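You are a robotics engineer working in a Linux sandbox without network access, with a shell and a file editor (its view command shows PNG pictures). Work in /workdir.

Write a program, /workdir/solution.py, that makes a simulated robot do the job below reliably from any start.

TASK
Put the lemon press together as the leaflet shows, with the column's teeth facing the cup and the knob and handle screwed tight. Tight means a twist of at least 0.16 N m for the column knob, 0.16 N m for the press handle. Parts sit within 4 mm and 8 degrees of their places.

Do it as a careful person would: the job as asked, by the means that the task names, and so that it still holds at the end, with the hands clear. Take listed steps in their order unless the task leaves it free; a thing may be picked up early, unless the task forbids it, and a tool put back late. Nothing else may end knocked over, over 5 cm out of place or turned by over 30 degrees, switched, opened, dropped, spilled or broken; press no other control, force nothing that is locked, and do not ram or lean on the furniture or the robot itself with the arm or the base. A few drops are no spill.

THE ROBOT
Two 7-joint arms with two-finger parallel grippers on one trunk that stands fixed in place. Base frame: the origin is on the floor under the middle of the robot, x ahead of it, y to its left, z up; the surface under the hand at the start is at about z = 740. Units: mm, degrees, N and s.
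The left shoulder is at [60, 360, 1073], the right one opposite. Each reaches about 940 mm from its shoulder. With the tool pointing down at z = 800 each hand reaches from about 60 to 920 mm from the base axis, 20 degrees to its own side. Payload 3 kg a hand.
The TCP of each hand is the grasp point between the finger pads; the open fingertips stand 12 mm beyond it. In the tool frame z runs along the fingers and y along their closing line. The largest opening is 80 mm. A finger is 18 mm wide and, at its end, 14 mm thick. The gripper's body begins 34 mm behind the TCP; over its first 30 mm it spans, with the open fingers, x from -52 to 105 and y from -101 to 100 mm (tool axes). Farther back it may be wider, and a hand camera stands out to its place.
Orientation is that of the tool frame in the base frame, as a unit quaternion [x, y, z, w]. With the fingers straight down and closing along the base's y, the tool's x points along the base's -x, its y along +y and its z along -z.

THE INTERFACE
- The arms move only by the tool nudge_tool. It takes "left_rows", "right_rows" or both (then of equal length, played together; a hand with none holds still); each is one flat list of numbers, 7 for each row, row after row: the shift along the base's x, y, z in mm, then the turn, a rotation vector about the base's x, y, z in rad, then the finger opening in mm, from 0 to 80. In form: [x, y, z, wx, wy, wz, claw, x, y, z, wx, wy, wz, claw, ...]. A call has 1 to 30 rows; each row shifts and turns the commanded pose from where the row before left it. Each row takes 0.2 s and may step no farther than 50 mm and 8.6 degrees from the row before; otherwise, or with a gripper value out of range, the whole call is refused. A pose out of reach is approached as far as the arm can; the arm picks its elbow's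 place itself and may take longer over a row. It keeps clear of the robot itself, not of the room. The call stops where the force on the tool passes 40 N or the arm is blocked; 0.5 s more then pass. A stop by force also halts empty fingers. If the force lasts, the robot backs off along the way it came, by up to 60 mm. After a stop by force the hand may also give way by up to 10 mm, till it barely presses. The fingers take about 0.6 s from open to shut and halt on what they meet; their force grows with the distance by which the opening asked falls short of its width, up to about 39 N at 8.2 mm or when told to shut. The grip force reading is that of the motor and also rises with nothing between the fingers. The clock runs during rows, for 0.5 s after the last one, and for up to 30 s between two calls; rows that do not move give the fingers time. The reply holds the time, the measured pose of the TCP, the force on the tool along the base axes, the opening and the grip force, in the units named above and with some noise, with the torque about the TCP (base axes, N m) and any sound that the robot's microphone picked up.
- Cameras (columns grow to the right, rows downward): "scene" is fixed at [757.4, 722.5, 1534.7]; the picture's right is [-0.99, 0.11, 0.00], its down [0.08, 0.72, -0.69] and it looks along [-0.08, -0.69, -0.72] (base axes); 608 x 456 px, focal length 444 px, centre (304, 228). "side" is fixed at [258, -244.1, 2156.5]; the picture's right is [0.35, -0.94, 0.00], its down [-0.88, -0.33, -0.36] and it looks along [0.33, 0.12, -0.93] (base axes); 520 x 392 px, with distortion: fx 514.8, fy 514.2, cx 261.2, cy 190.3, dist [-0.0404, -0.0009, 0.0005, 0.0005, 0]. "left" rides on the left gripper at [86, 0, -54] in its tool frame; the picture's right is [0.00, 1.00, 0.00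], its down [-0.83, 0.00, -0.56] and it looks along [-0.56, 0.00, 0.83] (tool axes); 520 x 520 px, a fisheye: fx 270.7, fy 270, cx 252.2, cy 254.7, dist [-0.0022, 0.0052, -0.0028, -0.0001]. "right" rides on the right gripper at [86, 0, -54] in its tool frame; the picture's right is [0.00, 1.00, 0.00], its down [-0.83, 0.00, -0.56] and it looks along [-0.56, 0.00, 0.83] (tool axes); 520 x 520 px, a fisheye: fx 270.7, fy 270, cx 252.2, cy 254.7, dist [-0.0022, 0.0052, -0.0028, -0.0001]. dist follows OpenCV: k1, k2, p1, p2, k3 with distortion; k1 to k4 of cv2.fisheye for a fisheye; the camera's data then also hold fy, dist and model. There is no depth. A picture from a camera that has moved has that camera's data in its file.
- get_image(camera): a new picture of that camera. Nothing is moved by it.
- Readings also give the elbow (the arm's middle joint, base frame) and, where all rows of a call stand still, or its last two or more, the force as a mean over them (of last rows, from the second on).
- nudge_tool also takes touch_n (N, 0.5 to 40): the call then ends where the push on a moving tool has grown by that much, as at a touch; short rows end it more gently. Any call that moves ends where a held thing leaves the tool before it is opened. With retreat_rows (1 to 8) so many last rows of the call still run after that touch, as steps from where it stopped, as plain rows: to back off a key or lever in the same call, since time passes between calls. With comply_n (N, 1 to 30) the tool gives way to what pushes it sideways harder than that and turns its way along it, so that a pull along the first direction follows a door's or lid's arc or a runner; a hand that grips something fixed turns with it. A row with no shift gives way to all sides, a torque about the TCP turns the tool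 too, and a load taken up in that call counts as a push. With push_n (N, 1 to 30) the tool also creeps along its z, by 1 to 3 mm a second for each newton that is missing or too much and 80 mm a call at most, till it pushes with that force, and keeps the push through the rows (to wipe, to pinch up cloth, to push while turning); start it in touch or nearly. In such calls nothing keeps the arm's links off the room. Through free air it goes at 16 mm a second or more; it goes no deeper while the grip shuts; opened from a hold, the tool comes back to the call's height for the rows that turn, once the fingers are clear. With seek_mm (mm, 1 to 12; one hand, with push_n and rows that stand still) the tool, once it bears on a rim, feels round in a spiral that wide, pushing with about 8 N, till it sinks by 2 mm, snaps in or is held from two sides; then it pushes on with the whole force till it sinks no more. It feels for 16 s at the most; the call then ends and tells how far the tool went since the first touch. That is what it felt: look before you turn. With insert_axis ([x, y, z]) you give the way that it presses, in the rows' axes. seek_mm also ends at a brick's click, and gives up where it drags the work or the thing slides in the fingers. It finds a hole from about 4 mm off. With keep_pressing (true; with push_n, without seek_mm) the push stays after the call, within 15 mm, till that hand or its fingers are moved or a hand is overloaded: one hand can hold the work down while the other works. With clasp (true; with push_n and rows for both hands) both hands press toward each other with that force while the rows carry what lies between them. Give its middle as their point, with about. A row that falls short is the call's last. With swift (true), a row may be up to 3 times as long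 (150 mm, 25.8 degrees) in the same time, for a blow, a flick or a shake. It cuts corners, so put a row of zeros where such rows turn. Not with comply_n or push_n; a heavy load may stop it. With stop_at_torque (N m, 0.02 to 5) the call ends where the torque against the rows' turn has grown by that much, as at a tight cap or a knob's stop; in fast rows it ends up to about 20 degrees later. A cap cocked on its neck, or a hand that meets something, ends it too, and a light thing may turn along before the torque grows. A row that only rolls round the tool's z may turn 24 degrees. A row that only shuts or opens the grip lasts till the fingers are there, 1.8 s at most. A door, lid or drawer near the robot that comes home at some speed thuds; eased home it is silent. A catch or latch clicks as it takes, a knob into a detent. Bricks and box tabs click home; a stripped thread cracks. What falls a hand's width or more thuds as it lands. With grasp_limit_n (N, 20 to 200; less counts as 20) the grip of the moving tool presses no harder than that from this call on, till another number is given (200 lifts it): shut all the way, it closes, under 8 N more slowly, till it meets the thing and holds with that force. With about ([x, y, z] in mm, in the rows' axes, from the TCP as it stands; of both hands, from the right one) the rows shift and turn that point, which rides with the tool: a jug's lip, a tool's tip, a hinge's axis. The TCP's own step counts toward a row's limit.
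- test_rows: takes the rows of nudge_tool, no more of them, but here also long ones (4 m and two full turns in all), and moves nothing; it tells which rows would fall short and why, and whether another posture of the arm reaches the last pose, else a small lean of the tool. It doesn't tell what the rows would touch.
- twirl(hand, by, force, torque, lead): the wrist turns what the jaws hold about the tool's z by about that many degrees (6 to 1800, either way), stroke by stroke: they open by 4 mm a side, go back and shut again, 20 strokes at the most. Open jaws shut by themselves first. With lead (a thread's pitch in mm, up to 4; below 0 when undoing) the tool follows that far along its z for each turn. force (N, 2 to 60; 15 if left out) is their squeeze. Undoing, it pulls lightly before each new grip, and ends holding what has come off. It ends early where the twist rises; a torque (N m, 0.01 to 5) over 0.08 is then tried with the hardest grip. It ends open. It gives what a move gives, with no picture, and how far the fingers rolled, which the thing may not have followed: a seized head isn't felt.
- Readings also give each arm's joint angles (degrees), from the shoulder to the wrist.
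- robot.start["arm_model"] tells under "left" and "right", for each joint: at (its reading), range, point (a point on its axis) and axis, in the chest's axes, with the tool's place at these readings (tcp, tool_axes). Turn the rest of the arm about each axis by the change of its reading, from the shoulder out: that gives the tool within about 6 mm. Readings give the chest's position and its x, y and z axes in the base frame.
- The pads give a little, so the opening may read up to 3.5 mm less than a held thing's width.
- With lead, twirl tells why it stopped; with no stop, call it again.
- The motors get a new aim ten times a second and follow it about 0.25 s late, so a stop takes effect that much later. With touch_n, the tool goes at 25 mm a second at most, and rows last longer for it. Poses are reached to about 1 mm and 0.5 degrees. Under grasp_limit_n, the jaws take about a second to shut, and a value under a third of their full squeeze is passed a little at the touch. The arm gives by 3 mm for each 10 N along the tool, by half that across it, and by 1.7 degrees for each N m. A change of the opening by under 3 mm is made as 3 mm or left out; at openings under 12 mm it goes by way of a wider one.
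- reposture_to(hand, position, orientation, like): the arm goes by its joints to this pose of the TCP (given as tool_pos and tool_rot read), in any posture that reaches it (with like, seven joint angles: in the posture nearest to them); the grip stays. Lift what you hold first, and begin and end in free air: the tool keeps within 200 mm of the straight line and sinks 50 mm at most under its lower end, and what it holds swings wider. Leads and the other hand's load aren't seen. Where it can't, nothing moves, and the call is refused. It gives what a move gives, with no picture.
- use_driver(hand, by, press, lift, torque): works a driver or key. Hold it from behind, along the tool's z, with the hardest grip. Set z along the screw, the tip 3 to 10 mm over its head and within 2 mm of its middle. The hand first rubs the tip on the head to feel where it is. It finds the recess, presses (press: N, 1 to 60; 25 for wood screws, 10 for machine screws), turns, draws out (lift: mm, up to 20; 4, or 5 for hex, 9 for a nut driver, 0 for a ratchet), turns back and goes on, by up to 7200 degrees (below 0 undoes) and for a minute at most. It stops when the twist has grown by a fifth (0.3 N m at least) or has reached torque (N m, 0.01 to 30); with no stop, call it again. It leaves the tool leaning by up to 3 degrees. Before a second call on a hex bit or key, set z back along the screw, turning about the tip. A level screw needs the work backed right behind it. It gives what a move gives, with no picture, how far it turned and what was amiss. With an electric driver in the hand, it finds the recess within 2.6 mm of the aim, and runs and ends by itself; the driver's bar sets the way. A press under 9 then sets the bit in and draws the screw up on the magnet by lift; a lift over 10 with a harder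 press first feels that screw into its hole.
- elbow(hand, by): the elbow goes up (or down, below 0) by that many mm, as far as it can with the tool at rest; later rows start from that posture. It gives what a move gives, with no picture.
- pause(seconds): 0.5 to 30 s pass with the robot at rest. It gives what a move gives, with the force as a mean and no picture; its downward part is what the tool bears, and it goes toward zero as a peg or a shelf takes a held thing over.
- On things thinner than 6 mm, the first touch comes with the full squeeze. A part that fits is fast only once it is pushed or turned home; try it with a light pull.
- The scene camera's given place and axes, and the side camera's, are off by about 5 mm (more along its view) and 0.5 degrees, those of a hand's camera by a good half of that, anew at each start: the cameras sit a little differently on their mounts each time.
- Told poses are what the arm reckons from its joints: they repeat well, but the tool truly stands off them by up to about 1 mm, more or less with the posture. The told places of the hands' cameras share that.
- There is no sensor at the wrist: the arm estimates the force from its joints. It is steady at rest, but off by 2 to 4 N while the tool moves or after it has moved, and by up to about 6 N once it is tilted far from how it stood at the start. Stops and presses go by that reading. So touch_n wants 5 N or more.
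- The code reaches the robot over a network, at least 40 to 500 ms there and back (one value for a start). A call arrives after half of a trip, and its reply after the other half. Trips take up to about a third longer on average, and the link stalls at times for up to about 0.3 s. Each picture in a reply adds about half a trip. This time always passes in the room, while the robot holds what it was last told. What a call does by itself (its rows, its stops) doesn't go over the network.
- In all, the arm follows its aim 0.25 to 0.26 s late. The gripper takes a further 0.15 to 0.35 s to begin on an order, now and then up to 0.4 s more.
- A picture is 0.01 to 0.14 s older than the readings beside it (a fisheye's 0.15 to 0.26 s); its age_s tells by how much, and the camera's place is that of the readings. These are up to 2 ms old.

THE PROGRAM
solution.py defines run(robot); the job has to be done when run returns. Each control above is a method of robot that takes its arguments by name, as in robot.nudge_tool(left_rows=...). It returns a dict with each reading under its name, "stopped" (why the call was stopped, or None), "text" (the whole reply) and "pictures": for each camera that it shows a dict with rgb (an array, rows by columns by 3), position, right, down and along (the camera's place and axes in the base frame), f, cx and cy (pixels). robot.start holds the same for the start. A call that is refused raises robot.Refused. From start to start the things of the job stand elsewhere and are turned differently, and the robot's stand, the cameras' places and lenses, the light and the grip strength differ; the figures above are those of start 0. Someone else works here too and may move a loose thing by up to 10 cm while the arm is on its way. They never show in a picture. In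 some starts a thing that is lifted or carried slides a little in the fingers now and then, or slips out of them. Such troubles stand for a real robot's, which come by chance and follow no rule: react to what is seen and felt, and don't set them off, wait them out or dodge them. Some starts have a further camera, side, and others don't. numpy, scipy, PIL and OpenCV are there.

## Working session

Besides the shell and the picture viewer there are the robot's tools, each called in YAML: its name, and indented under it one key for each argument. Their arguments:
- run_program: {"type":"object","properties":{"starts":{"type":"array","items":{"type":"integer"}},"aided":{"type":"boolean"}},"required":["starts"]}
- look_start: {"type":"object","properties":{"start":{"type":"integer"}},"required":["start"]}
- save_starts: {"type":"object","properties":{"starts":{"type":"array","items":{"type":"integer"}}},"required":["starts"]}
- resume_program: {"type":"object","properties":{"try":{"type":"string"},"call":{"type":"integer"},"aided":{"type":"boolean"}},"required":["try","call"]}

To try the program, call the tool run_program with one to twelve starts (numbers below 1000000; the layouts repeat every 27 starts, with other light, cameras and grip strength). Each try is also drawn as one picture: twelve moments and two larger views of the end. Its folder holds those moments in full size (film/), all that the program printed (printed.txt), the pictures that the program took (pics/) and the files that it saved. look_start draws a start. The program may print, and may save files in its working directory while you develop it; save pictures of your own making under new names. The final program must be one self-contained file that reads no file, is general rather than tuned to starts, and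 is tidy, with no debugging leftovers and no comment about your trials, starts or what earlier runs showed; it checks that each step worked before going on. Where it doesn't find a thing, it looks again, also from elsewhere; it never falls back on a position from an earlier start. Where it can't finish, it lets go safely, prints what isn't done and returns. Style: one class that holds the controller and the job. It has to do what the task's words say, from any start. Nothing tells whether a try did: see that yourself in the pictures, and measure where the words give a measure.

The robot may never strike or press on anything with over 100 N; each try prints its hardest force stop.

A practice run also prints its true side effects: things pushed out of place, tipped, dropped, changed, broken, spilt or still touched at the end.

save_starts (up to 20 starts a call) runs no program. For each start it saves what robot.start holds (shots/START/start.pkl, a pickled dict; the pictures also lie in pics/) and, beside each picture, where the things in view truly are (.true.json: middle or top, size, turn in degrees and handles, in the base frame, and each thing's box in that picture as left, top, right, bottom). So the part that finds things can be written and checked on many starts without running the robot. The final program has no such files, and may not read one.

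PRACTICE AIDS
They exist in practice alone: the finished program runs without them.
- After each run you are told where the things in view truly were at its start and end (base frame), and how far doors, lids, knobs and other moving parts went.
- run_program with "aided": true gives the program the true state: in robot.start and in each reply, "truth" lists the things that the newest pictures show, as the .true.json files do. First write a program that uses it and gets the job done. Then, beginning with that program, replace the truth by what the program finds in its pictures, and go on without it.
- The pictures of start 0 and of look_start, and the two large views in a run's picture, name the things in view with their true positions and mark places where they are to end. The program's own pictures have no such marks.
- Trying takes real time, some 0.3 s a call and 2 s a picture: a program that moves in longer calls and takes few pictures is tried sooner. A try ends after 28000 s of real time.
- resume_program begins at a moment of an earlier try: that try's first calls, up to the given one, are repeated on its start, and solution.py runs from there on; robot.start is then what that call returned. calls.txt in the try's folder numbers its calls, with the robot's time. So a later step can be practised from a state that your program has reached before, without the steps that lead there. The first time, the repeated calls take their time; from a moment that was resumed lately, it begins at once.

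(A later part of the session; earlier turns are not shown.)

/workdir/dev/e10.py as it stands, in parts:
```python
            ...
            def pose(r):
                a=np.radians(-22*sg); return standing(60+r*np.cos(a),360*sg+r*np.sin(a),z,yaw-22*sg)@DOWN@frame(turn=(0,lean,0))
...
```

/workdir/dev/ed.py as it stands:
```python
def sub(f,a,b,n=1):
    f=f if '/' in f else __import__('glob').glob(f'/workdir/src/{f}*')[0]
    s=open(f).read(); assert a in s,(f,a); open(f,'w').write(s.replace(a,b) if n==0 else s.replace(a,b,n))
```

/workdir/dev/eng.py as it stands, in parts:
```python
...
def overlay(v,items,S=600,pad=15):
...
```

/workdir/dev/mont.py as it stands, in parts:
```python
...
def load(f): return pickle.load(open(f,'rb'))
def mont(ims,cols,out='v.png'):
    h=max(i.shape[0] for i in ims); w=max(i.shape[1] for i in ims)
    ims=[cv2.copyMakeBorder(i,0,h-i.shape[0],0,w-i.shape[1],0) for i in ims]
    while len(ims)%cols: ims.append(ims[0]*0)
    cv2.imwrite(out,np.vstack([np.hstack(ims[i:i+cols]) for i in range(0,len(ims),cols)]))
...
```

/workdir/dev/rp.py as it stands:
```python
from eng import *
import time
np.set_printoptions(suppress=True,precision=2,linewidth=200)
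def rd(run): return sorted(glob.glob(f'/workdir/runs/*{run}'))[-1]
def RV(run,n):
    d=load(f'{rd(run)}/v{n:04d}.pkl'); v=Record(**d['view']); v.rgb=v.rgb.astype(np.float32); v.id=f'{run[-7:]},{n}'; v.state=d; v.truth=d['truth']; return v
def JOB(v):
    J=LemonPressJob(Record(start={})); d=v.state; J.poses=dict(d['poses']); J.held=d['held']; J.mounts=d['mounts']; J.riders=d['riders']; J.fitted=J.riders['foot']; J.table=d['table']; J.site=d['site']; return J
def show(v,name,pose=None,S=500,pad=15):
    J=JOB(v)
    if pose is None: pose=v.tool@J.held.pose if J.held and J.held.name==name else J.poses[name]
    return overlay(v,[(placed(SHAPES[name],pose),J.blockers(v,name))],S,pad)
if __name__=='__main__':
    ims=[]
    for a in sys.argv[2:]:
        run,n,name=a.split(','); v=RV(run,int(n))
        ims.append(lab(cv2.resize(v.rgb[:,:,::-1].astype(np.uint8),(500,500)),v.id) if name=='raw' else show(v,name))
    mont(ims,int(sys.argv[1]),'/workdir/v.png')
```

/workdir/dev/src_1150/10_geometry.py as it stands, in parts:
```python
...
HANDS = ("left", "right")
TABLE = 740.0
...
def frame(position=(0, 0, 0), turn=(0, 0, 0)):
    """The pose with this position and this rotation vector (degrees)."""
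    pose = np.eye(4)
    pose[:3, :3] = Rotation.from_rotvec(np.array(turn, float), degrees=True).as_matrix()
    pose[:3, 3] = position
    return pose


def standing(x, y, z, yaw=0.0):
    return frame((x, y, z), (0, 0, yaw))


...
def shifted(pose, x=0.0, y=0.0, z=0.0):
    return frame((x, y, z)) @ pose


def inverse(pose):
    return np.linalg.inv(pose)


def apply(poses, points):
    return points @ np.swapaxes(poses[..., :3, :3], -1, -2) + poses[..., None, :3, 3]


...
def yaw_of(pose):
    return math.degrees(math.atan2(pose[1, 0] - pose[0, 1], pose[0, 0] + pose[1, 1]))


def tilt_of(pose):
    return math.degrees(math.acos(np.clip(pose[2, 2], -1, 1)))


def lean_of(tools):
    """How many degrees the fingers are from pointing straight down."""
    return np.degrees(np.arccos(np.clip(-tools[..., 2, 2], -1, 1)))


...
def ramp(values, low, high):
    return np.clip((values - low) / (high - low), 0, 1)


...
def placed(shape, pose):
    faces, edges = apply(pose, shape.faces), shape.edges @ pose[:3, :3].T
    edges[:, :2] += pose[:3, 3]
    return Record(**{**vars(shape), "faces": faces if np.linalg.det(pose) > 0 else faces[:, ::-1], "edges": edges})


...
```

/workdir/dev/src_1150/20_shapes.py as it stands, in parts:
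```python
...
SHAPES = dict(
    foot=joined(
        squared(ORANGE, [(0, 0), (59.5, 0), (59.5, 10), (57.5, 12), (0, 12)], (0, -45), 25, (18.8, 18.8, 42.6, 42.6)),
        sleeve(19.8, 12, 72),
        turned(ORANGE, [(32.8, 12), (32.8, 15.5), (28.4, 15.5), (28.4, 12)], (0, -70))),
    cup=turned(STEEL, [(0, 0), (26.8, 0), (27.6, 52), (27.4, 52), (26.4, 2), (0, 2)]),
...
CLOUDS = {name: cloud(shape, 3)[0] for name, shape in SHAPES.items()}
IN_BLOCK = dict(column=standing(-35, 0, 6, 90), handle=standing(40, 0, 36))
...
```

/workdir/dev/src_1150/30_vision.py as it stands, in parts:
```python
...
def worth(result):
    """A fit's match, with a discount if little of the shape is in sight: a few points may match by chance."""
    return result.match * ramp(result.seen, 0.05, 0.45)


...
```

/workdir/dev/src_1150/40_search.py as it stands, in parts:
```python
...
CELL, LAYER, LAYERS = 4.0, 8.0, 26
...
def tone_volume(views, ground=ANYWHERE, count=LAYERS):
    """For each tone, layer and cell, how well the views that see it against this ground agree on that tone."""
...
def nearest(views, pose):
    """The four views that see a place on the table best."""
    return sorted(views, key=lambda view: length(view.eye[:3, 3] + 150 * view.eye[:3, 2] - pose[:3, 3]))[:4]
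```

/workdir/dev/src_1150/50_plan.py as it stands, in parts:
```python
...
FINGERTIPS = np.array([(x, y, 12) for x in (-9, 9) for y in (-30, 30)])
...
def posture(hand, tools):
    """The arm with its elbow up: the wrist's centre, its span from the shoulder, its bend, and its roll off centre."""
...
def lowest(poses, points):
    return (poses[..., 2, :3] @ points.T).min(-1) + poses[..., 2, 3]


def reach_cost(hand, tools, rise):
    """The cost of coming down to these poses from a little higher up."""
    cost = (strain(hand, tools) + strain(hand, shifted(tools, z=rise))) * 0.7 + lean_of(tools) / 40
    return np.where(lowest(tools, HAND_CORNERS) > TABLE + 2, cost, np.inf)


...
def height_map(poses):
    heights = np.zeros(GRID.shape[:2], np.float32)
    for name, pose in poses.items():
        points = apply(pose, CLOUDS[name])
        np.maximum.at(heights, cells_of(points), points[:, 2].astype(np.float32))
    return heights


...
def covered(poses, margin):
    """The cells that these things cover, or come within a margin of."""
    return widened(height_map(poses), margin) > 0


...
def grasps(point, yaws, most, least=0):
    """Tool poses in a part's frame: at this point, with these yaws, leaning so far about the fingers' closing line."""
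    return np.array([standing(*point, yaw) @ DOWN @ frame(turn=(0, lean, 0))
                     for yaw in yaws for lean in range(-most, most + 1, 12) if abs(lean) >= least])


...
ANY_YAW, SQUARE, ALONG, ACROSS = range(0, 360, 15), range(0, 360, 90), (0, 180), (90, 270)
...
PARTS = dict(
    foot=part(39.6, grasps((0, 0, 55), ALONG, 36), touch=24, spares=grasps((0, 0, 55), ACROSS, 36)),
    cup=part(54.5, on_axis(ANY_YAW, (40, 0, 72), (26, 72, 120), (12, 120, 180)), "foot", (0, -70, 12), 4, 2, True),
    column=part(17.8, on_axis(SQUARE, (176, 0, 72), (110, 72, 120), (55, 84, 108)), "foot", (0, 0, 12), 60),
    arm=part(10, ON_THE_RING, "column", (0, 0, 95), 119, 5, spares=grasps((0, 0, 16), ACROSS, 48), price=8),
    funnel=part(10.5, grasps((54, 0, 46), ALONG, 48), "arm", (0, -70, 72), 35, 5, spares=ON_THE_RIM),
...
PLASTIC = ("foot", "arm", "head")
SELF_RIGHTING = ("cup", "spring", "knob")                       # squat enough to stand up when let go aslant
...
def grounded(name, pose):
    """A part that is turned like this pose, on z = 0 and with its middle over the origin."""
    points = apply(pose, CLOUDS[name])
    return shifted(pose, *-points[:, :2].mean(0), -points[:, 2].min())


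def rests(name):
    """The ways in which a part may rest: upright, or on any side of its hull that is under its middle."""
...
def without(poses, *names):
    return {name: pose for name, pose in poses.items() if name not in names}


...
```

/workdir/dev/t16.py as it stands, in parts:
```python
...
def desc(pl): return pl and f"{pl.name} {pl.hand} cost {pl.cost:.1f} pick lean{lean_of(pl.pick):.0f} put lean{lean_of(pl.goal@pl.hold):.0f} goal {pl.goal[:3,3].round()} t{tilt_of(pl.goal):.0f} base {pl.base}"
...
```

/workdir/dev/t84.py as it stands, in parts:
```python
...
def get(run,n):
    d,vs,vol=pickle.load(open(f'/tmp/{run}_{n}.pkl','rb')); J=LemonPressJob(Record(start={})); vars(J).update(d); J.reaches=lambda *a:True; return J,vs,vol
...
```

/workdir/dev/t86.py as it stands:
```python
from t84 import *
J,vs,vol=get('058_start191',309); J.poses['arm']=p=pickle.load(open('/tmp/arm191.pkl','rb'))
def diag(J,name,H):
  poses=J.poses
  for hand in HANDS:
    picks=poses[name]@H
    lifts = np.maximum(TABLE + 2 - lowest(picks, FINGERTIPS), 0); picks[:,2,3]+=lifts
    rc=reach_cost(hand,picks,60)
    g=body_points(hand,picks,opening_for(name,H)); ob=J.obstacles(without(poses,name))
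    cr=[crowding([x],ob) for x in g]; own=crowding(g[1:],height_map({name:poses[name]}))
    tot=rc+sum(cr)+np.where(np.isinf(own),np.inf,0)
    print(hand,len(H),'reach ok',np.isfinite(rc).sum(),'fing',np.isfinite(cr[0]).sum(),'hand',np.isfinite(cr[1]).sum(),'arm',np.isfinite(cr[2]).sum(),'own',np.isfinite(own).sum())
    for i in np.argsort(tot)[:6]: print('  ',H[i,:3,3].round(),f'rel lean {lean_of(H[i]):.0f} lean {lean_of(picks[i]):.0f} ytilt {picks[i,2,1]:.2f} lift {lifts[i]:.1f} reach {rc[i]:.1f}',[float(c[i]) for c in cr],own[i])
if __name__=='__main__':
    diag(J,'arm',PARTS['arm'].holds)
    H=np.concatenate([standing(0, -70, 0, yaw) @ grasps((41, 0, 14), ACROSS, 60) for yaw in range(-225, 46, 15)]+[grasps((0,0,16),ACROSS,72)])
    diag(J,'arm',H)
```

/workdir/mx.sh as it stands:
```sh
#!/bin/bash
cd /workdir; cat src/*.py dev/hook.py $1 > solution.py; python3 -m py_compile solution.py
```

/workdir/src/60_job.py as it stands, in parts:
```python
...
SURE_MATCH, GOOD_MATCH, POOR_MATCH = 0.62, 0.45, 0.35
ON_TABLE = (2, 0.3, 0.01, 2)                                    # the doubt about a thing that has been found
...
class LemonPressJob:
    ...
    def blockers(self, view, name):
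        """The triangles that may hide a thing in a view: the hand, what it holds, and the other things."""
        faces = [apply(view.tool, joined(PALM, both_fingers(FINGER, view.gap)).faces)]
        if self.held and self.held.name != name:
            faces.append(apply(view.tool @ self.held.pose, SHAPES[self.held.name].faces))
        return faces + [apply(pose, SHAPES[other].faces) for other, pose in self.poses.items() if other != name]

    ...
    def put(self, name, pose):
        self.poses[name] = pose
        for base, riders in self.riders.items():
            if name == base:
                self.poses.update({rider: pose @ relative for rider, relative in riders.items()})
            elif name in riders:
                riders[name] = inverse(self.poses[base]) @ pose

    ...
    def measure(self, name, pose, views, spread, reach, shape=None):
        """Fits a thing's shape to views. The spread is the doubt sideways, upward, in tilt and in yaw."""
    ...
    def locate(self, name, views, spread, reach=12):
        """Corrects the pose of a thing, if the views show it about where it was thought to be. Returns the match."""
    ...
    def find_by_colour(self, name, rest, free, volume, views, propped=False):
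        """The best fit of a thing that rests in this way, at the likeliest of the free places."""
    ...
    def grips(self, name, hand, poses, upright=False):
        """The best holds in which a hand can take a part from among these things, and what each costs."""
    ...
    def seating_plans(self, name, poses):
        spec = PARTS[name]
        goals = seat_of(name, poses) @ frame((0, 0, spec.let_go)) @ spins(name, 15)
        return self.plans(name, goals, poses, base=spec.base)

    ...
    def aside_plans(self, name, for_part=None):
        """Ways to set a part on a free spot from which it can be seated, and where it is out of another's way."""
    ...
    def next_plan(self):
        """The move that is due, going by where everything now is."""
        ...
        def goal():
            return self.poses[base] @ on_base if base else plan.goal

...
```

```bash
cd /workdir/dev; export OMP_NUM_THREADS=1; cat > t88.py <<'EOF'
from t84 import *
n=int(sys.argv[1]); J,vs,vol=get('058_start193',n)
own=covered({k:J.poses[k] for k in ('foot','head')},6)
v3=tone_volume(vs,J.table&~own)
free=covered(without(J.poses,'leaflet'),110)
hm=height_map(J.poses); above=(TABLE+np.arange(LAYERS)[:,None,None]*LAYER>hm+4)
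D=lambda r:f"{r.match:.2f} {apply(r.pose,CLOUDS['arm']).mean(0).round()} {r.pose[:3,2].round(2)} y{yaw_of(r.pose):.0f}"
best=None
for lab_,V_ in (('v1',vol[1]),('v3',v3*above),('v3 all',v3)):
    for tx,ty in ((-20,0),(-35,0),(-35,20),(-35,-20)):
        rest=grounded('arm',frame(turn=(tx,ty,0)))
        r=J.find_by_colour('arm',rest,free,V_,vs,True); s=D(r)
        for _ in range(3):
            r=J.measure('arm',r.pose,nearest(vs,r.pose),(5,5,8,8),20); s+=' > '+D(r)
        print(n,lab_,tx,ty,s,flush=True)
        if best is None or r.match>best.match: best=r
p=best.pose; pickle.dump(p,open(f'/tmp/arm193_{n}.pkl','wb')); print(p, Rotation.from_matrix(p[:3,:3]).as_euler('ZYX',degrees=True), lowest(p,CLOUDS['arm']))
mont([overlay(v,[(placed(SHAPES['arm'],p),J.blockers(v,'arm'))],400) for v in nearest(vs,p)],4,f'/workdir/v{2 if n==220 else 3}.png')
EOF
python3 t88.py 220 > /tmp/a.txt & python3 t88.py 253 > /tmp/b.txt; wait; cat /tmp/a.txt /tmp/b.txt
```

```text
220 v1 -20 0 0.26 [604.  21. 766.] [0.08 0.03 1.  ] y22 > 0.31 [609.  20. 756.] [ 0.08 -0.16  0.98] y23 > 0.31 [610.  20. 756.] [ 0.02 -0.18  0.98] y22 > 0.30 [610.  20. 758.] [-0.02 -0.18  0.98] y22
220 v1 -35 0 0.28 [611.  54. 782.] [0.16 0.51 0.84] y-22 > 0.39 [614.  56. 781.] [-0.12  0.36  0.93] y-10 > 0.44 [613.  56. 781.] [-0.2   0.38  0.9 ] y-9 > 0.43 [613.  56. 781.] [-0.23  0.39  0.89] y-8
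220 v1 -35 20 0.25 [ 686. -110.  785.] [ 0.18 -0.66  0.73] y-137 > 0.23 [ 686. -110.  785.] [ 0.19 -0.66  0.72] y-137 > 0.23 [ 686. -110.  785.] [ 0.19 -0.66  0.73] y-137 > 0.23 [ 686. -110.  785.] [ 0.19 -0.66  0.72] y-137
220 v1 -35 -20 0.24 [ 685. -116.  784.] [0.69 0.06 0.72] y-110 > 0.22 [ 685. -115.  782.] [0.7  0.05 0.71] y-110 > 0.22 [ 685. -115.  781.] [0.7  0.05 0.71] y-110 > 0.22 [ 685. -115.  781.] [0.7  0.05 0.71] y-111
220 v3 -20 0 0.23 [666.  99. 770.] [-0.37  0.04  0.93] y88 > 0.24 [666.  99. 770.] [-0.37  0.11  0.92] y87 > 0.24 [665.  99. 771.] [-0.36  0.13  0.92] y87 > 0.25 [665.  99. 771.] [-0.36  0.12  0.93] y88
220 v3 -35 0 0.44 [613.  57. 782.] [-0.24  0.44  0.86] y-9 > 0.45 [613.  57. 782.] [-0.26  0.44  0.86] y-8 > 0.46 [613.  57. 782.] [-0.28  0.44  0.85] y-8 > 0.46 [613.  57. 782.] [-0.29  0.44  0.85] y-8
220 v3 -35 20 0.24 [602.  80. 785.] [ 0.73 -0.01  0.68] y-64 > 0.24 [602.  80. 785.] [ 0.74 -0.02  0.68] y-64 > 0.24 [601.  80. 785.] [ 0.74 -0.03  0.67] y-64 > 0.24 [602.  80. 784.] [ 0.74 -0.03  0.67] y-63
220 v3 -35 -20 0.46 [613.  57. 782.] [-0.3   0.46  0.84] y-8 > 0.46 [613.  57. 781.] [-0.3   0.45  0.84] y-8 > 0.46 [613.  57. 781.] [-0.31  0.44  0.85] y-8 > 0.47 [613.  57. 781.] [-0.32  0.43  0.84] y-7
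220 v3 all -20 0 0.23 [666.  99. 770.] [-0.37  0.04  0.93] y88 > 0.24 [666.  99. 770.] [-0.37  0.11  0.92] y87 > 0.24 [665.  99. 771.] [-0.36  0.13  0.92] y87 > 0.25 [665.  99. 771.] [-0.36  0.12  0.93] y88
220 v3 all -35 0 0.23 [609.  83. 783.] [0.28 0.52 0.81] y-33 > 0.22 [609.  83. 783.] [0.28 0.52 0.81] y-34 > 0.24 [611.  76. 782.] [0.3  0.57 0.76] y-30 > 0.29 [615.  68. 784.] [0.24 0.61 0.75] y-20
220 v3 all -35 20 0.24 [602.  80. 785.] [ 0.73 -0.01  0.68] y-64 > 0.24 [602.  80. 785.] [ 0.74 -0.02  0.68] y-64 > 0.24 [601.  80. 785.] [ 0.74 -0.03  0.67] y-64 > 0.24 [602.  80. 784.] [ 0.74 -0.03  0.67] y-63
220 v3 all -35 -20 0.46 [613.  57. 782.] [-0.3   0.46  0.84] y-8 > 0.46 [613.  57. 781.] [-0.3   0.45  0.84] y-8 > 0.46 [613.  57. 781.] [-0.31  0.44  0.85] y-8 > 0.47 [613.  57. 781.] [-0.32  0.43  0.84] y-7
[[  0.93   0.2   -0.32 624.25]
 [ -0.04   0.9    0.43  91.71]
 [  0.37  -0.39   0.84 757.28]
 [  0.     0.     0.     1.  ]] [ -2.68 -21.74 -24.66] 745.3756101276938
253 v1 -20 0 0.27 [607.  22. 768.] [-0.03  0.1   0.99] y16 > 0.34 [609.  21. 756.] [-0.12 -0.1   0.99] y21 > 0.35 [609.  21. 756.] [-0.14 -0.1   0.99] y21 > 0.35 [609.  21. 757.] [-0.15 -0.1   0.98] y21
253 v1 -35 0 0.30 [611.  56. 782.] [0.18 0.53 0.83] y-23 > 0.38 [614.  57. 782.] [-0.11  0.4   0.91] y-10 > 0.39 [614.  57. 781.] [-0.17  0.42  0.89] y-9 > 0.42 [614.  57. 781.] [-0.24  0.42  0.88] y-9
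253 v1 -35 20 0.25 [ 686. -110.  785.] [ 0.21 -0.63  0.75] y-136 > 0.22 [ 686. -110.  785.] [ 0.21 -0.65  0.73] y-136 > 0.21 [ 686. -113.  785.] [ 0.27 -0.66  0.7 ] y-133 > 0.21 [ 685. -117.  785.] [ 0.33 -0.66  0.68] y-127
253 v1 -35 -20 0.22 [ 677. -104.  784.] [0.76 0.02 0.65] y-115 > 0.22 [ 676. -104.  784.] [0.77 0.01 0.64] y-115 > 0.22 [ 676. -104.  783.] [ 0.77 -0.01  0.63] y-115 > 0.21 [ 675. -104.  783.] [ 0.77 -0.    0.63] y-115
253 v3 -20 0 0.25 [666.  99. 770.] [-0.37  0.1   0.93] y88 > 0.25 [666.  99. 771.] [-0.38  0.1   0.92] y87 > 0.25 [666.  99. 771.] [-0.39  0.1   0.92] y87 > 0.25 [666.  99. 772.] [-0.39  0.1   0.91] y87
253 v3 -35 0 0.42 [614.  57. 782.] [-0.23  0.45  0.86] y-9 > 0.43 [614.  57. 782.] [-0.25  0.44  0.86] y-9 > 0.44 [613.  57. 782.] [-0.26  0.44  0.86] y-9 > 0.44 [613.  57. 782.] [-0.27  0.44  0.86] y-9
253 v3 -35 20 0.29 [615.  58. 783.] [0.55 0.36 0.75] y-22 > 0.29 [615.  58. 783.] [0.55 0.35 0.76] y-21 > 0.29 [615.  58. 783.] [0.55 0.35 0.76] y-21 > 0.29 [615.  58. 783.] [0.55 0.35 0.76] y-21
253 v3 -35 -20 0.44 [613.  57. 782.] [-0.29  0.45  0.84] y-8 > 0.44 [613.  57. 782.] [-0.28  0.45  0.85] y-8 > 0.44 [613.  57. 782.] [-0.27  0.44  0.85] y-8 > 0.44 [613.  57. 782.] [-0.27  0.44  0.85] y-9
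253 v3 all -20 0 0.25 [666.  99. 770.] [-0.37  0.1   0.93] y88 > 0.25 [666.  99. 771.] [-0.38  0.1   0.92] y87 > 0.25 [666.  99. 771.] [-0.39  0.1   0.92] y87 > 0.25 [666.  99. 772.] [-0.39  0.1   0.91] y87
253 v3 all -35 0 0.22 [611.  85. 782.] [0.29 0.52 0.8 ] y-33 > 0.22 [611.  85. 782.] [0.28 0.53 0.8 ] y-33 > 0.22 [611.  85. 782.] [0.29 0.53 0.8 ] y-33 > 0.22 [611.  85. 782.] [0.29 0.53 0.8 ] y-33
253 v3 all -35 20 0.26 [603.  74. 785.] [ 0.74 -0.01  0.68] y-63 > 0.26 [603.  74. 785.] [ 0.74 -0.02  0.67] y-63 > 0.29 [605.  71. 786.] [ 0.83 -0.11  0.55] y-62 > 0.29 [605.  71. 786.] [ 0.83 -0.1   0.55] y-61
253 v3 all -35 -20 0.44 [613.  57. 782.] [-0.29  0.45  0.84] y-8 > 0.44 [613.  57. 782.] [-0.28  0.45  0.85] y-8 > 0.44 [613.  57. 782.] [-0.27  0.44  0.85] y-8 > 0.44 [613.  57. 782.] [-0.27  0.44  0.85] y-9
[[  0.94   0.21  -0.27 624.76]
 [ -0.07   0.89   0.44  91.88]
 [  0.33  -0.4    0.85 757.45]
 [  0.     0.     0.     1.  ]] [ -4.16 -19.42 -25.01] 745.958189102753
```

View /workdir/v2.png

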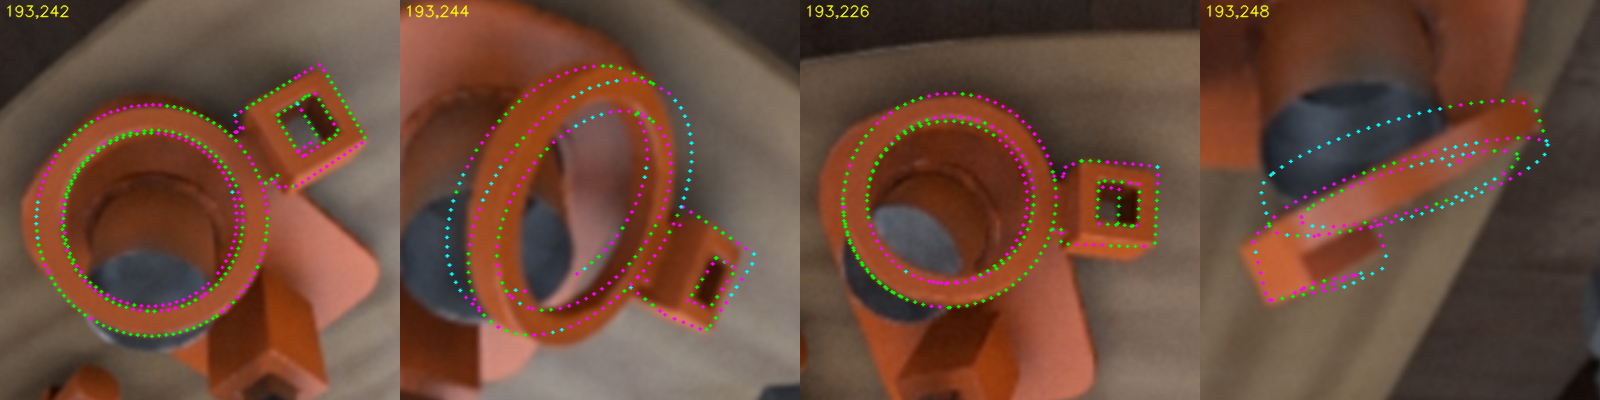

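```bash
cd /workdir/dev; export OMP_NUM_THREADS=1; cat > /tmp/e2.py <<'EOF'
import sys; sys.path.insert(0,'/workdir/dev')
from ed import sub
sub('50','''ON_THE_RIM = ''','''ON_RING_OR_SLEEVE = np.concatenate([grasps((0, 0, 16), ACROSS, 72)] + [
    standing(0, -70, 0, yaw) @ grasps((41, 0, 14), ACROSS, 72) for yaw in range(-225, 46, 15)])
ON_THE_RIM = ''')
sub('50','''spares=grasps((0, 0, 16), ACROSS, 48), price=8)''','''spares=ON_RING_OR_SLEEVE, price=6)''')
sub('50','''def stances(name, pose):
''','''def leaning_rests(name):
    """The ways in which it may lean on something tall, or hang on it."""
    tilts = [frame(turn=(x, y, 0)) for x in (-40, 0, 40) for y in (-30, 0, 30)]
    levels = [(rest, 0) for rest in rests(name)] + [(np.eye(4), 14), (np.eye(4), 50)]
    return [shifted(grounded(name, tilt @ rest), z=level) for rest, level in levels for tilt in tilts]


def stances(name, pose):
''')
sub('60','''    def search(self, name, volumes, views):
''','''    def tip_over(self, name, result, views):
        """Tips a part's pose this way and that, for as long as the fit gains by it."""
        middle = frame(apply(result.pose, CLOUDS[name]).mean(0))
        tips = [middle @ frame(turn=(x, y, 0)) @ inverse(middle) for x in (-15, 0, 15) for y in (-15, 0, 15)]
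        fits = [self.measure(name, tip @ result.pose, nearest(views, middle), (5, 5, 6, 7), 20) for tip in tips]
        best = max(fits, key=worth)
        return self.tip_over(name, best, views) if worth(best) > worth(result) + 0.01 else result

    def find_leaning(self, name, views):
        """The best fit of a part that leans on other things, going by the colours that these do not account for."""
        similar = {other: pose for other, pose in self.poses.items() if (other in PLASTIC) == (name in PLASTIC)}
        volume = tone_volume(views, self.table & ~covered(similar, 6))
        volume *= TABLE + LAYER * np.arange(LAYERS)[:, None, None] > height_map(self.poses) + 4
        near = covered(without(self.poses, "leaflet"), 110)
        results = [self.find_by_colour(name, rest, near, volume, views, True) for rest in leaning_rests(name)]
        return max((self.tip_over(name, result, views) for result in sorted(results, key=worth)[-6:]), key=worth)

    def search(self, name, volumes, views):
''')
sub('60','''        best = max(results, key=lambda result: result.match + 0.03 * (tilt_of(result.pose) < 15))
''','''        if fallen and name not in SELF_RIGHTING and max(result.match for result in results) < FAIR_MATCH:
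            results += [result for result in [self.find_leaning(name, views)] if worth(result) >= FAIR_MATCH]
        best = max(results, key=lambda result: result.match + 0.03 * (tilt_of(result.pose) < 15))
''')
sub('60','SURE_MATCH, GOOD_MATCH, POOR_MATCH = 0.62, 0.45, 0.35','SURE_MATCH, FAIR_MATCH, GOOD_MATCH, POOR_MATCH = 0.62, 0.54, 0.45, 0.35')
EOF
python3 /tmp/e2.py; cat > t89.py <<'EOF'
from t84 import *
D=lambda nm,r:f"{r.match:.2f} s{r.seen:.2f} {apply(r.pose,CLOUDS[nm]).mean(0).round()} {r.pose[:3,2].round(2)} y{yaw_of(r.pose):.0f}"
for a in sys.argv[1:]:
    run,n,nm=a.split(','); J,vs,vol=get('058_start'+run,int(n)); t0=time.time()
    if nm!='arm': J.poses['arm']=pickle.load(open('/tmp/arm191.pkl','rb'))
    r=J.find_leaning(nm,vs); print(a,len(leaning_rests(nm)),D(nm,r),f'{time.time()-t0:.0f}s',flush=True)
    if nm=='arm':
        p=J.poses['arm']=r.pose; pickle.dump(p,open(f'/tmp/arm{run}_{n}.pkl','wb'))
        print('  locate',J.locate('arm',nearest(vs,p),ON_TABLE,4)); p=J.poses['arm']
        mont([overlay(v,[(placed(SHAPES['arm'],p),J.blockers(v,'arm'))],400) for v in nearest(vs,p)],4,f'/tmp/o{n}.png')
        pl=J.next_plan(); print('  ',pl and f"{pl.name} {pl.hand} cost {pl.cost:.1f} hold {pl.hold[:3,3].round()} pick lean{lean_of(pl.pick):.0f} put lean{lean_of(pl.goal@pl.hold):.0f} goal {pl.goal[:3,3].round()} t{tilt_of(pl.goal):.0f} base {pl.base}",flush=True)
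EOF
python3 t89.py 193,220,arm 193,286,arm > /tmp/a.txt 2>&1 & python3 t89.py 193,253,arm 191,309,arm > /tmp/b.txt 2>&1; wait; cat /tmp/a.txt /tmp/b.txt; cp /tmp/o220.png ../v2.png
```

```text
193,220,arm 72 0.70 s0.76 [614.  57. 782.] [-0.54  0.47  0.69] y-9 169s
  locate 0.7020033581657521
   None
193,286,arm 72 0.72 s0.76 [614.  57. 782.] [-0.54  0.47  0.69] y-9 183s
  locate 0.7202333748694877
   None
193,253,arm 72 0.70 s0.78 [614.  57. 782.] [-0.54  0.47  0.7 ] y-9 152s
  locate 0.7037657731319684
   None
191,309,arm 72 0.80 s0.78 [723. 177. 769.] [-0.32 -0.19  0.93] y72 174s
  locate 0.7987517003192536
   None
```

View /workdir/v2.png

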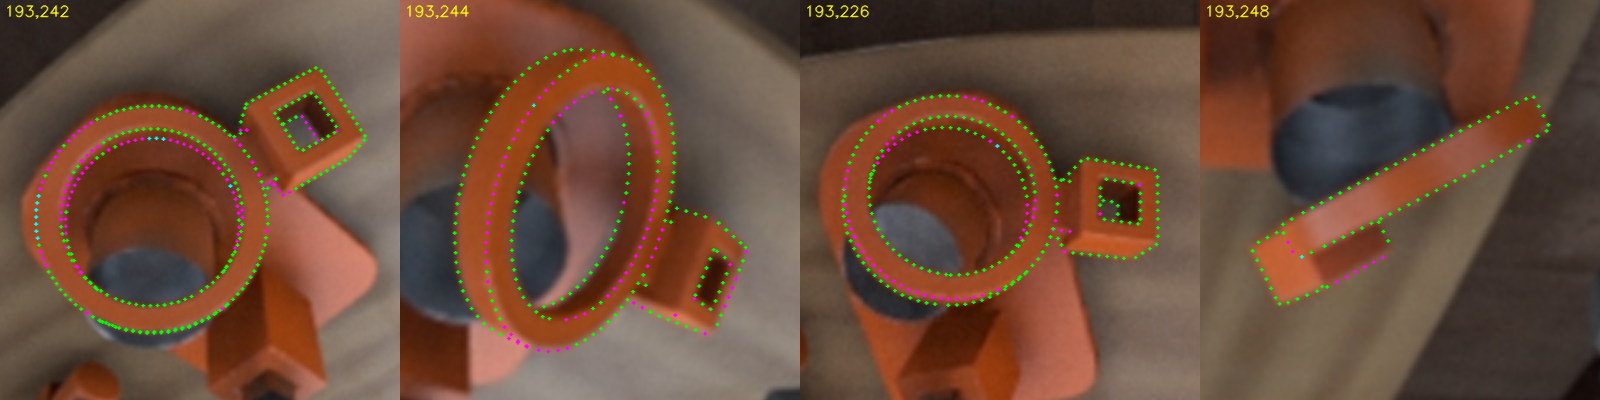

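```bash
cd /workdir/dev; export OMP_NUM_THREADS=1; cat > t90.py <<'EOF'
from t86 import *
from t16 import desc
for run,n in (('191',309),('193',220)):
    J,vs,vol=get('058_start'+run,n); J.poses['arm']=pickle.load(open(f'/tmp/arm{run}_{n}.pkl','rb'))
    print(run,sorted(J.poses),J.fitted.keys(),J.table.sum())
    diag(J,'arm',PARTS['arm'].holds)
    for h in HANDS: print(h,J.grips('arm',h,J.poses)[1][:5])
    print([desc(p) for p in J.aside_plans('arm')[:2]]); print([desc(p) for p in J.seating_plans('arm',J.poses)[:2]])
    print(desc(J.next_plan()))
EOF
python3 t90.py
```

```text
191 ['arm', 'block', 'column', 'cup', 'foot', 'funnel', 'handle', 'head', 'knob', 'leaflet', 'spring', 'strainer'] dict_keys(['cup', 'column']) 36449
left 690 reach ok 391 fing 69 hand 106 arm 436 own 474
   [ 29. -41.  14.] rel lean 36 lean 14 ytilt 0.03 lift 0.0 reach 0.4 [2.7, 0.0, 0.0] 0.7
   [ 29. -41.  14.] rel lean 36 lean 14 ytilt -0.03 lift 0.0 reach 0.4 [2.7, 0.0, 0.0] 0.0
   [ 29. -41.  14.] rel lean 24 lean 3 ytilt 0.03 lift 0.0 reach 0.1 [2.7, 0.0, 0.7] 0.0
   [ 29. -41.  14.] rel lean 24 lean 3 ytilt -0.03 lift 0.0 reach 0.1 [2.7, 0.0, 0.7] 0.0
   [ 29. -41.  14.] rel lean 48 lean 26 ytilt 0.03 lift 0.0 reach 1.1 [2.7, 0.0, 0.0] 0.7
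   [ 36. -50.  14.] rel lean 36 lean 17 ytilt 0.12 lift 0.0 reach 0.5 [2.7, 0.0, 0.7] 0.0
right 690 reach ok 135 fing 69 hand 106 arm 414 own 474
   [-36. -49.  14.] rel lean 24 lean 35 ytilt 0.36 lift 0.8 reach inf [inf, inf, 0.0] inf
   [-36. -49.  14.] rel lean 12 lean 27 ytilt 0.36 lift 0.0 reach 2.9 [inf, inf, 0.0] 0.7
   [-36. -49.  14.] rel lean 0 lean 22 ytilt 0.36 lift 0.0 reach 2.0 [inf, inf, 0.0] 0.0
   [-36. -49.  14.] rel lean 12 lean 23 ytilt 0.36 lift 0.0 reach 1.7 [inf, inf, 0.0] 0.0
   [-36. -49.  14.] rel lean 24 lean 29 ytilt 0.36 lift 0.3 reach 2.2 [inf, inf, 0.0] 0.7
   [-36. -49.  14.] rel lean 24 lean 29 ytilt -0.36 lift 0.3 reach 2.0 [inf, inf, 0.0] 0.0
left [9.06 9.06 9.47 9.47 9.78]
right []
[]
[]
None
193 ['arm', 'block', 'column', 'cup', 'foot', 'funnel', 'handle', 'head', 'knob', 'leaflet', 'spring', 'strainer'] dict_keys(['cup', 'column']) 36207
left 690 reach ok 266 fing 119 hand 327 arm 660 own 361
   [-36. -90.  14.] rel lean 48 lean 20 ytilt 0.33 lift 0.0 reach 0.5 [2.7, 0.0, 0.0] 2.7
   [-36. -90.  14.] rel lean 36 lean 20 ytilt 0.33 lift 0.0 reach 0.5 [2.7, 0.0, 0.0] 0.7
   [-40. -81.  14.] rel lean 36 lean 29 ytilt 0.48 lift 0.0 reach 0.7 [2.7, 0.0, 0.0] 0.7
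   [-40. -81.  14.] rel lean 48 lean 31 ytilt 0.48 lift 0.0 reach 0.8 [2.7, 0.0, 0.0] 2.7
   [-40. -81.  14.] rel lean 24 lean 32 ytilt 0.48 lift 0.0 reach 1.6 [2.7, 0.0, 0.0] 0.7
   [-40. -81.  14.] rel lean 24 lean 32 ytilt 0.48 lift 0.0 reach 1.6 [2.7, 0.0, 0.0] 0.7
right 690 reach ok 340 fing 119 hand 327 arm 608 own 359
   [-36. -90.  14.] rel lean 48 lean 20 ytilt -0.33 lift 0.0 reach 0.5 [2.7, 0.0, 0.0] 2.7
   [-40. -81.  14.] rel lean 24 lean 32 ytilt -0.48 lift 0.0 reach 0.8 [2.7, 0.0, 0.0] 0.0
   [-40. -81.  14.] rel lean 24 lean 32 ytilt -0.48 lift 0.0 reach 0.8 [2.7, 0.0, 0.0] 0.0
   [-40. -81.  14.] rel lean 36 lean 29 ytilt -0.48 lift 0.0 reach 1.1 [2.7, 0.0, 0.0] 0.7
   [-36. -90.  14.] rel lean 48 lean 20 ytilt 0.33 lift 0.0 reach 2.2 [2.7, 0.0, 0.0] 2.7
   [-36. -90.  14.] rel lean 36 lean 20 ytilt 0.33 lift 0.0 reach 3.1 [2.7, 0.0, 0.0] 0.7
left []
right []
[]
[]
None
```

```bash
cd /workdir/dev; export OMP_NUM_THREADS=1; cat > /tmp/e3.py <<'EOF'
import sys; sys.path.insert(0,'/workdir/dev')
from ed import sub
sub('50','spares=ON_RING_OR_SLEEVE, price=6)','spares=ON_RING_OR_SLEEVE, price=4)')
sub('60','''        cost = cost + lifts / 3 + reach_cost(hand, picks, 60)
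        usable = np.isfinite(cost) & (lifts < 9) & (abs(picks[:, 2, 1]) < 0.25) & (lean_of(picks) < 52)
''','''        slope = abs(picks[:, 2, 1])                             # of the fingers' closing line
        cost = cost + lifts / 3 + 6 * ramp(slope, 0.25, 0.55) + reach_cost(hand, picks, 60)
        usable = np.isfinite(cost) & (lifts < 9) & (slope < (0.25 if spec.is_round else 0.5)) & (lean_of(picks) < 52)
''')
sub('60','''            arm = posture(hand, puts)
''','''            drops = np.clip(TABLE + 1.5 - lowest(puts, FINGERTIPS), 0, 4)   # the fingertips may meet the table first
            puts[..., 2, 3] += drops
            arm = posture(hand, puts)
''')
sub('60','''(-1, 1)) + rolling + reach_cost''','''(-1, 1)) + drops + rolling + reach_cost''')
EOF
python3 /tmp/e3.py; sed -i '/diag(J/d' t90.py; python3 t90.py; awk 'length>120' ../src/*; grep -n "pause\|reposture" ../runs/058_start193/calls.txt | tail -14;  grep -n "pause\|reposture" ../runs/058_start191/calls.txt | tail -16
```

```text
191 ['arm', 'block', 'column', 'cup', 'foot', 'funnel', 'handle', 'head', 'knob', 'leaflet', 'spring', 'strainer'] dict_keys(['cup', 'column']) 36449
left [7.06 7.06 7.47 7.47 7.78]
right []
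['arm left cost 15.8 pick lean3 put lean24 goal [680. 400. 740.] t0 base None', 'arm left cost 17.2 pick lean3 put lean24 goal [680. 200. 740.] t0 base None']
[]
arm left cost 15.8 pick lean3 put lean24 goal [680. 400. 740.] t0 base None
193 ['arm', 'block', 'column', 'cup', 'foot', 'funnel', 'handle', 'head', 'knob', 'leaflet', 'spring', 'strainer'] dict_keys(['cup', 'column']) 36207
left [ 8.82  8.83  9.   12.13 12.17]
right [ 8.19  8.86 10.47 11.41 12.19]
['arm right cost 14.4 pick lean32 put lean24 goal [705. 175. 740.] t0 base None', 'arm left cost 15.6 pick lean32 put lean24 goal [705. 175. 740.] t0 base None']
['arm right cost 9.0 pick lean32 put lean24 goal [701.  24. 835.] t0 base column', 'arm left cost 9.9 pick lean32 put lean24 goal [701.  24. 835.] t0 base column']
arm right cost 9.0 pick lean32 put lean24 goal [701.  24. 835.] t0 base column
71:71 160.2 s pause
87:87 187.2 s reposture_to
113:113 231.6 s pause
130:130 259.5 s reposture_to
145:145 286.5 s pause
151:151 296.9 s reposture_to
161:161 313.8 s reposture_to
184:184 355.9 s reposture_to
194:194 401.8 s reposture_to
214:214 441.7 s reposture_to
224:224 488.0 s reposture_to
244:244 527.5 s reposture_to
254:254 575.2 s reposture_to
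276:276 618.8 s reposture_to
106:106 197.0 s pause
117:117 209.7 s reposture_to
140:140 239.5 s pause
156:156 259.7 s reposture_to
178:178 289.9 s pause
195:195 312.3 s reposture_to
208:208 328.9 s pause
214:214 337.1 s reposture_to
224:224 350.5 s reposture_to
240:240 379.8 s reposture_to
259:259 435.4 s pause
270:270 449.4 s reposture_to
280:280 465.2 s reposture_to
296:296 494.6 s reposture_to
306:306 538.1 s reposture_to
322:322 570.4 s reposture_to
```

```bash
cd /workdir; cat > dev/x9.py <<'EOF'

def PREP(J):
    is191=J.robot.start['clock']>330
    d,_,_=_pk.load(open('/tmp/058_start191_309.pkl' if is191 else '/tmp/058_start193_220.pkl','rb'))
    for k in ('poses','mounts','riders','table','site'): setattr(J,k,d[k])
    J.fitted=J.riders['foot']; J.site=J.poses['foot']; J.failures=[Record(name='',hand='')]
    if is191: J.riders['block']['handle']=IN_BLOCK['handle']; J.put('block',J.poses['block'])
    np_=J.next_plan
    def nxt():
        if 'arm' in J.fitted: raise RuntimeError('drill over')
        return np_()
    J.next_plan=nxt
EOF
./mx.sh dev/x9.py; sed -n 1,30p dev/hook.py | cut -c1-170
```

```text
# ================= DEV HOOK
import pickle as _pk, time as _time, traceback as _tb, copy as _copy
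_NAMES=dict(foot='press foot',cup='juice cup',column='toothed column',arm='ring arm',funnel='juice funnel',strainer='strainer cone',spring='return spring',head='press hea
_OFF={'foot':(0,45),'arm':(0,49),'funnel':(-11.5,0),'head':(-10.5,43.5)}
_S=Record(f=None,depth=0,n=0,truth={},job=None,short=[])
def _log(t):
    if _S.f is None: _S.f=open('log.txt','w')
    _S.f.write(f"{_S.n:4d} {_S.job.readings['clock']:6.1f} "+'  '*_S.depth+t+'\n'); _S.f.flush()
def _p(p): return f"({p[0,3]:.1f},{p[1,3]:.1f},{p[2,3]:.1f} y{yaw_of(p):.1f} t{tilt_of(p):.1f})"
def _tp(p):
    q=p@inverse(DOWN); return f"({p[0,3]:.1f},{p[1,3]:.1f},{p[2,3]:.1f} y{yaw_of(q):.1f} t{tilt_of(q):.1f})"
def _a(a):
    if isinstance(a,np.ndarray): return (_p(a) if a[2,2]>0 else _tp(a)) if a.shape==(4,4) else 'arr'
    if isinstance(a,Record):
        if hasattr(a,'hold'): return f"<{a.name} {a.hand} cost {a.cost:.1f} goal{_p(a.goal)} hold{_tp(a.hold)}>"
        if hasattr(a,'rgb'): return f'v{a.id}'
        if hasattr(a,'match'): return f"m{a.match:.2f} s{a.seen:.2f}"+(_p(a.pose) if hasattr(a,'pose') else '')
        return 'rec'
    if isinstance(a,(list,tuple)): return '['+' '.join(_a(x) for x in a[:8])+']'
    if isinstance(a,dict): return 'dict'
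    if isinstance(a,float): return f'{a:.2f}'
    return str(a)
def _err(n,p):
    t=_S.truth.get(_NAMES[n])
    if not t: return ''
    tp=standing(*t['centre'][:2],t['foot_top_z'][0],t['yaw'])@frame((*_OFF.get(n,(0,0)),0))
    c=CLOUDS[n]; mid=apply(p,((c.min(0)+c.max(0))/2)[None])[0]; w=apply(p,c)
    e=mid-t['centre']
```

resume_program:
  try: "058_start193"
  call: 151
  aided: true

```text
start 193: the program ran to its end; ended at 465 s after 78 calls; force stops 0; side effects: none; picture: runs/059_start193/film.png
truly, at the start (base frame, mm): press foot middle [690.0, 76.0, 776.0], turned -27.0 degrees; juice cup middle [701.0, 474.0, 766.0], turned 77.0 degrees; toothed column middle [772.0, 346.0, 847.0], turned -12.0 degrees; ring arm middle [626.0, 312.0, 753.0], turned 92.0 degrees; juice funnel middle [678.0, -299.0, 764.0], turned 152.0 degrees; strainer cone middle [883.0, 117.0, 758.0], turned -36.0 degrees; return spring middle [866.0, 346.0, 758.0], turned 80.0 degrees; press head middle [745.0, -109.0, 763.0], turned 109.0 degrees; column knob middle [610.0, -147.0, 750.0], turned -120.0 degrees; press handle middle [756.0, 273.0, 833.0], turned -102.0 degrees
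truly, at the end (base frame, mm): press foot middle [656.0, 15.0, 776.0], turned -80.0 degrees; juice cup middle [632.0, 11.0, 778.0], turned 40.0 degrees; toothed column middle [700.0, 23.0, 853.0], turned -79.0 degrees; ring arm middle [652.0, 14.0, 848.0], turned -79.0 degrees; juice funnel middle [678.0, -299.0, 764.0], turned 152.0 degrees; strainer cone middle [883.0, 117.0, 758.0], turned -36.0 degrees; return spring middle [866.0, 346.0, 758.0], turned 80.0 degrees; press head middle [745.0, -109.0, 763.0], turned 109.0 degrees; column knob middle [610.0, -147.0, 750.0], turned -120.0 degrees; press handle middle [756.0, 273.0, 833.0], turned -102.0 degrees
Stopped: drill over. Not fitted: funnel, strainer, spring, head, knob, handle.
calls 78 wall 403s
```

resume_program:
  try: "058_start191"
  call: 214
  aided: true

```text
start 191: the program ran to its end; ended at 688 s after 199 calls; force stops 0; side effects: none; picture: runs/060_start191/film.png
truly, at the start (base frame, mm): press foot middle [696.0, 22.0, 776.0], turned 17.0 degrees; juice cup middle [720.0, 401.0, 766.0], turned 66.0 degrees; toothed column middle [782.0, 268.0, 847.0], turned 10.0 degrees; ring arm middle [631.0, 222.0, 753.0], turned 118.0 degrees; juice funnel middle [723.0, -384.0, 764.0], turned -80.0 degrees; strainer cone middle [773.0, -224.0, 758.0], turned -63.0 degrees; return spring middle [839.0, 93.0, 758.0], turned 30.0 degrees; press head middle [641.0, -209.0, 763.0], turned -97.0 degrees; column knob middle [652.0, -113.0, 750.0], turned -173.0 degrees; press handle middle [795.0, 194.0, 833.0], turned -80.0 degrees; drying block middle [788.0, 234.0, 764.0], turned -80.0 degrees
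truly, at the end (base frame, mm): press foot middle [664.0, 68.0, 776.0], turned -20.0 degrees; juice cup middle [655.0, 45.0, 778.0], turned 32.0 degrees; toothed column middle [679.0, 110.0, 853.0], turned -20.0 degrees; ring arm middle [662.0, 64.0, 848.0], turned -20.0 degrees; juice funnel middle [723.0, -384.0, 764.0], turned -80.0 degrees; strainer cone middle [773.0, -224.0, 758.0], turned -63.0 degrees; return spring middle [682.0, 326.0, 758.0], turned 31.0 degrees; press head middle [641.0, -210.0, 763.0], turned -97.0 degrees; column knob middle [670.0, -129.0, 750.0], turned -172.0 degrees; press handle middle [756.0, 400.0, 797.0], turned -60.0 degrees
Looking again: the arm slipped out of the fingers.
Stopped: drill over. Not fitted: funnel, strainer, spring, head, knob, handle.
calls 199 wall 386s aside:handle | aside:arm | !!@103 | aside:arm
```

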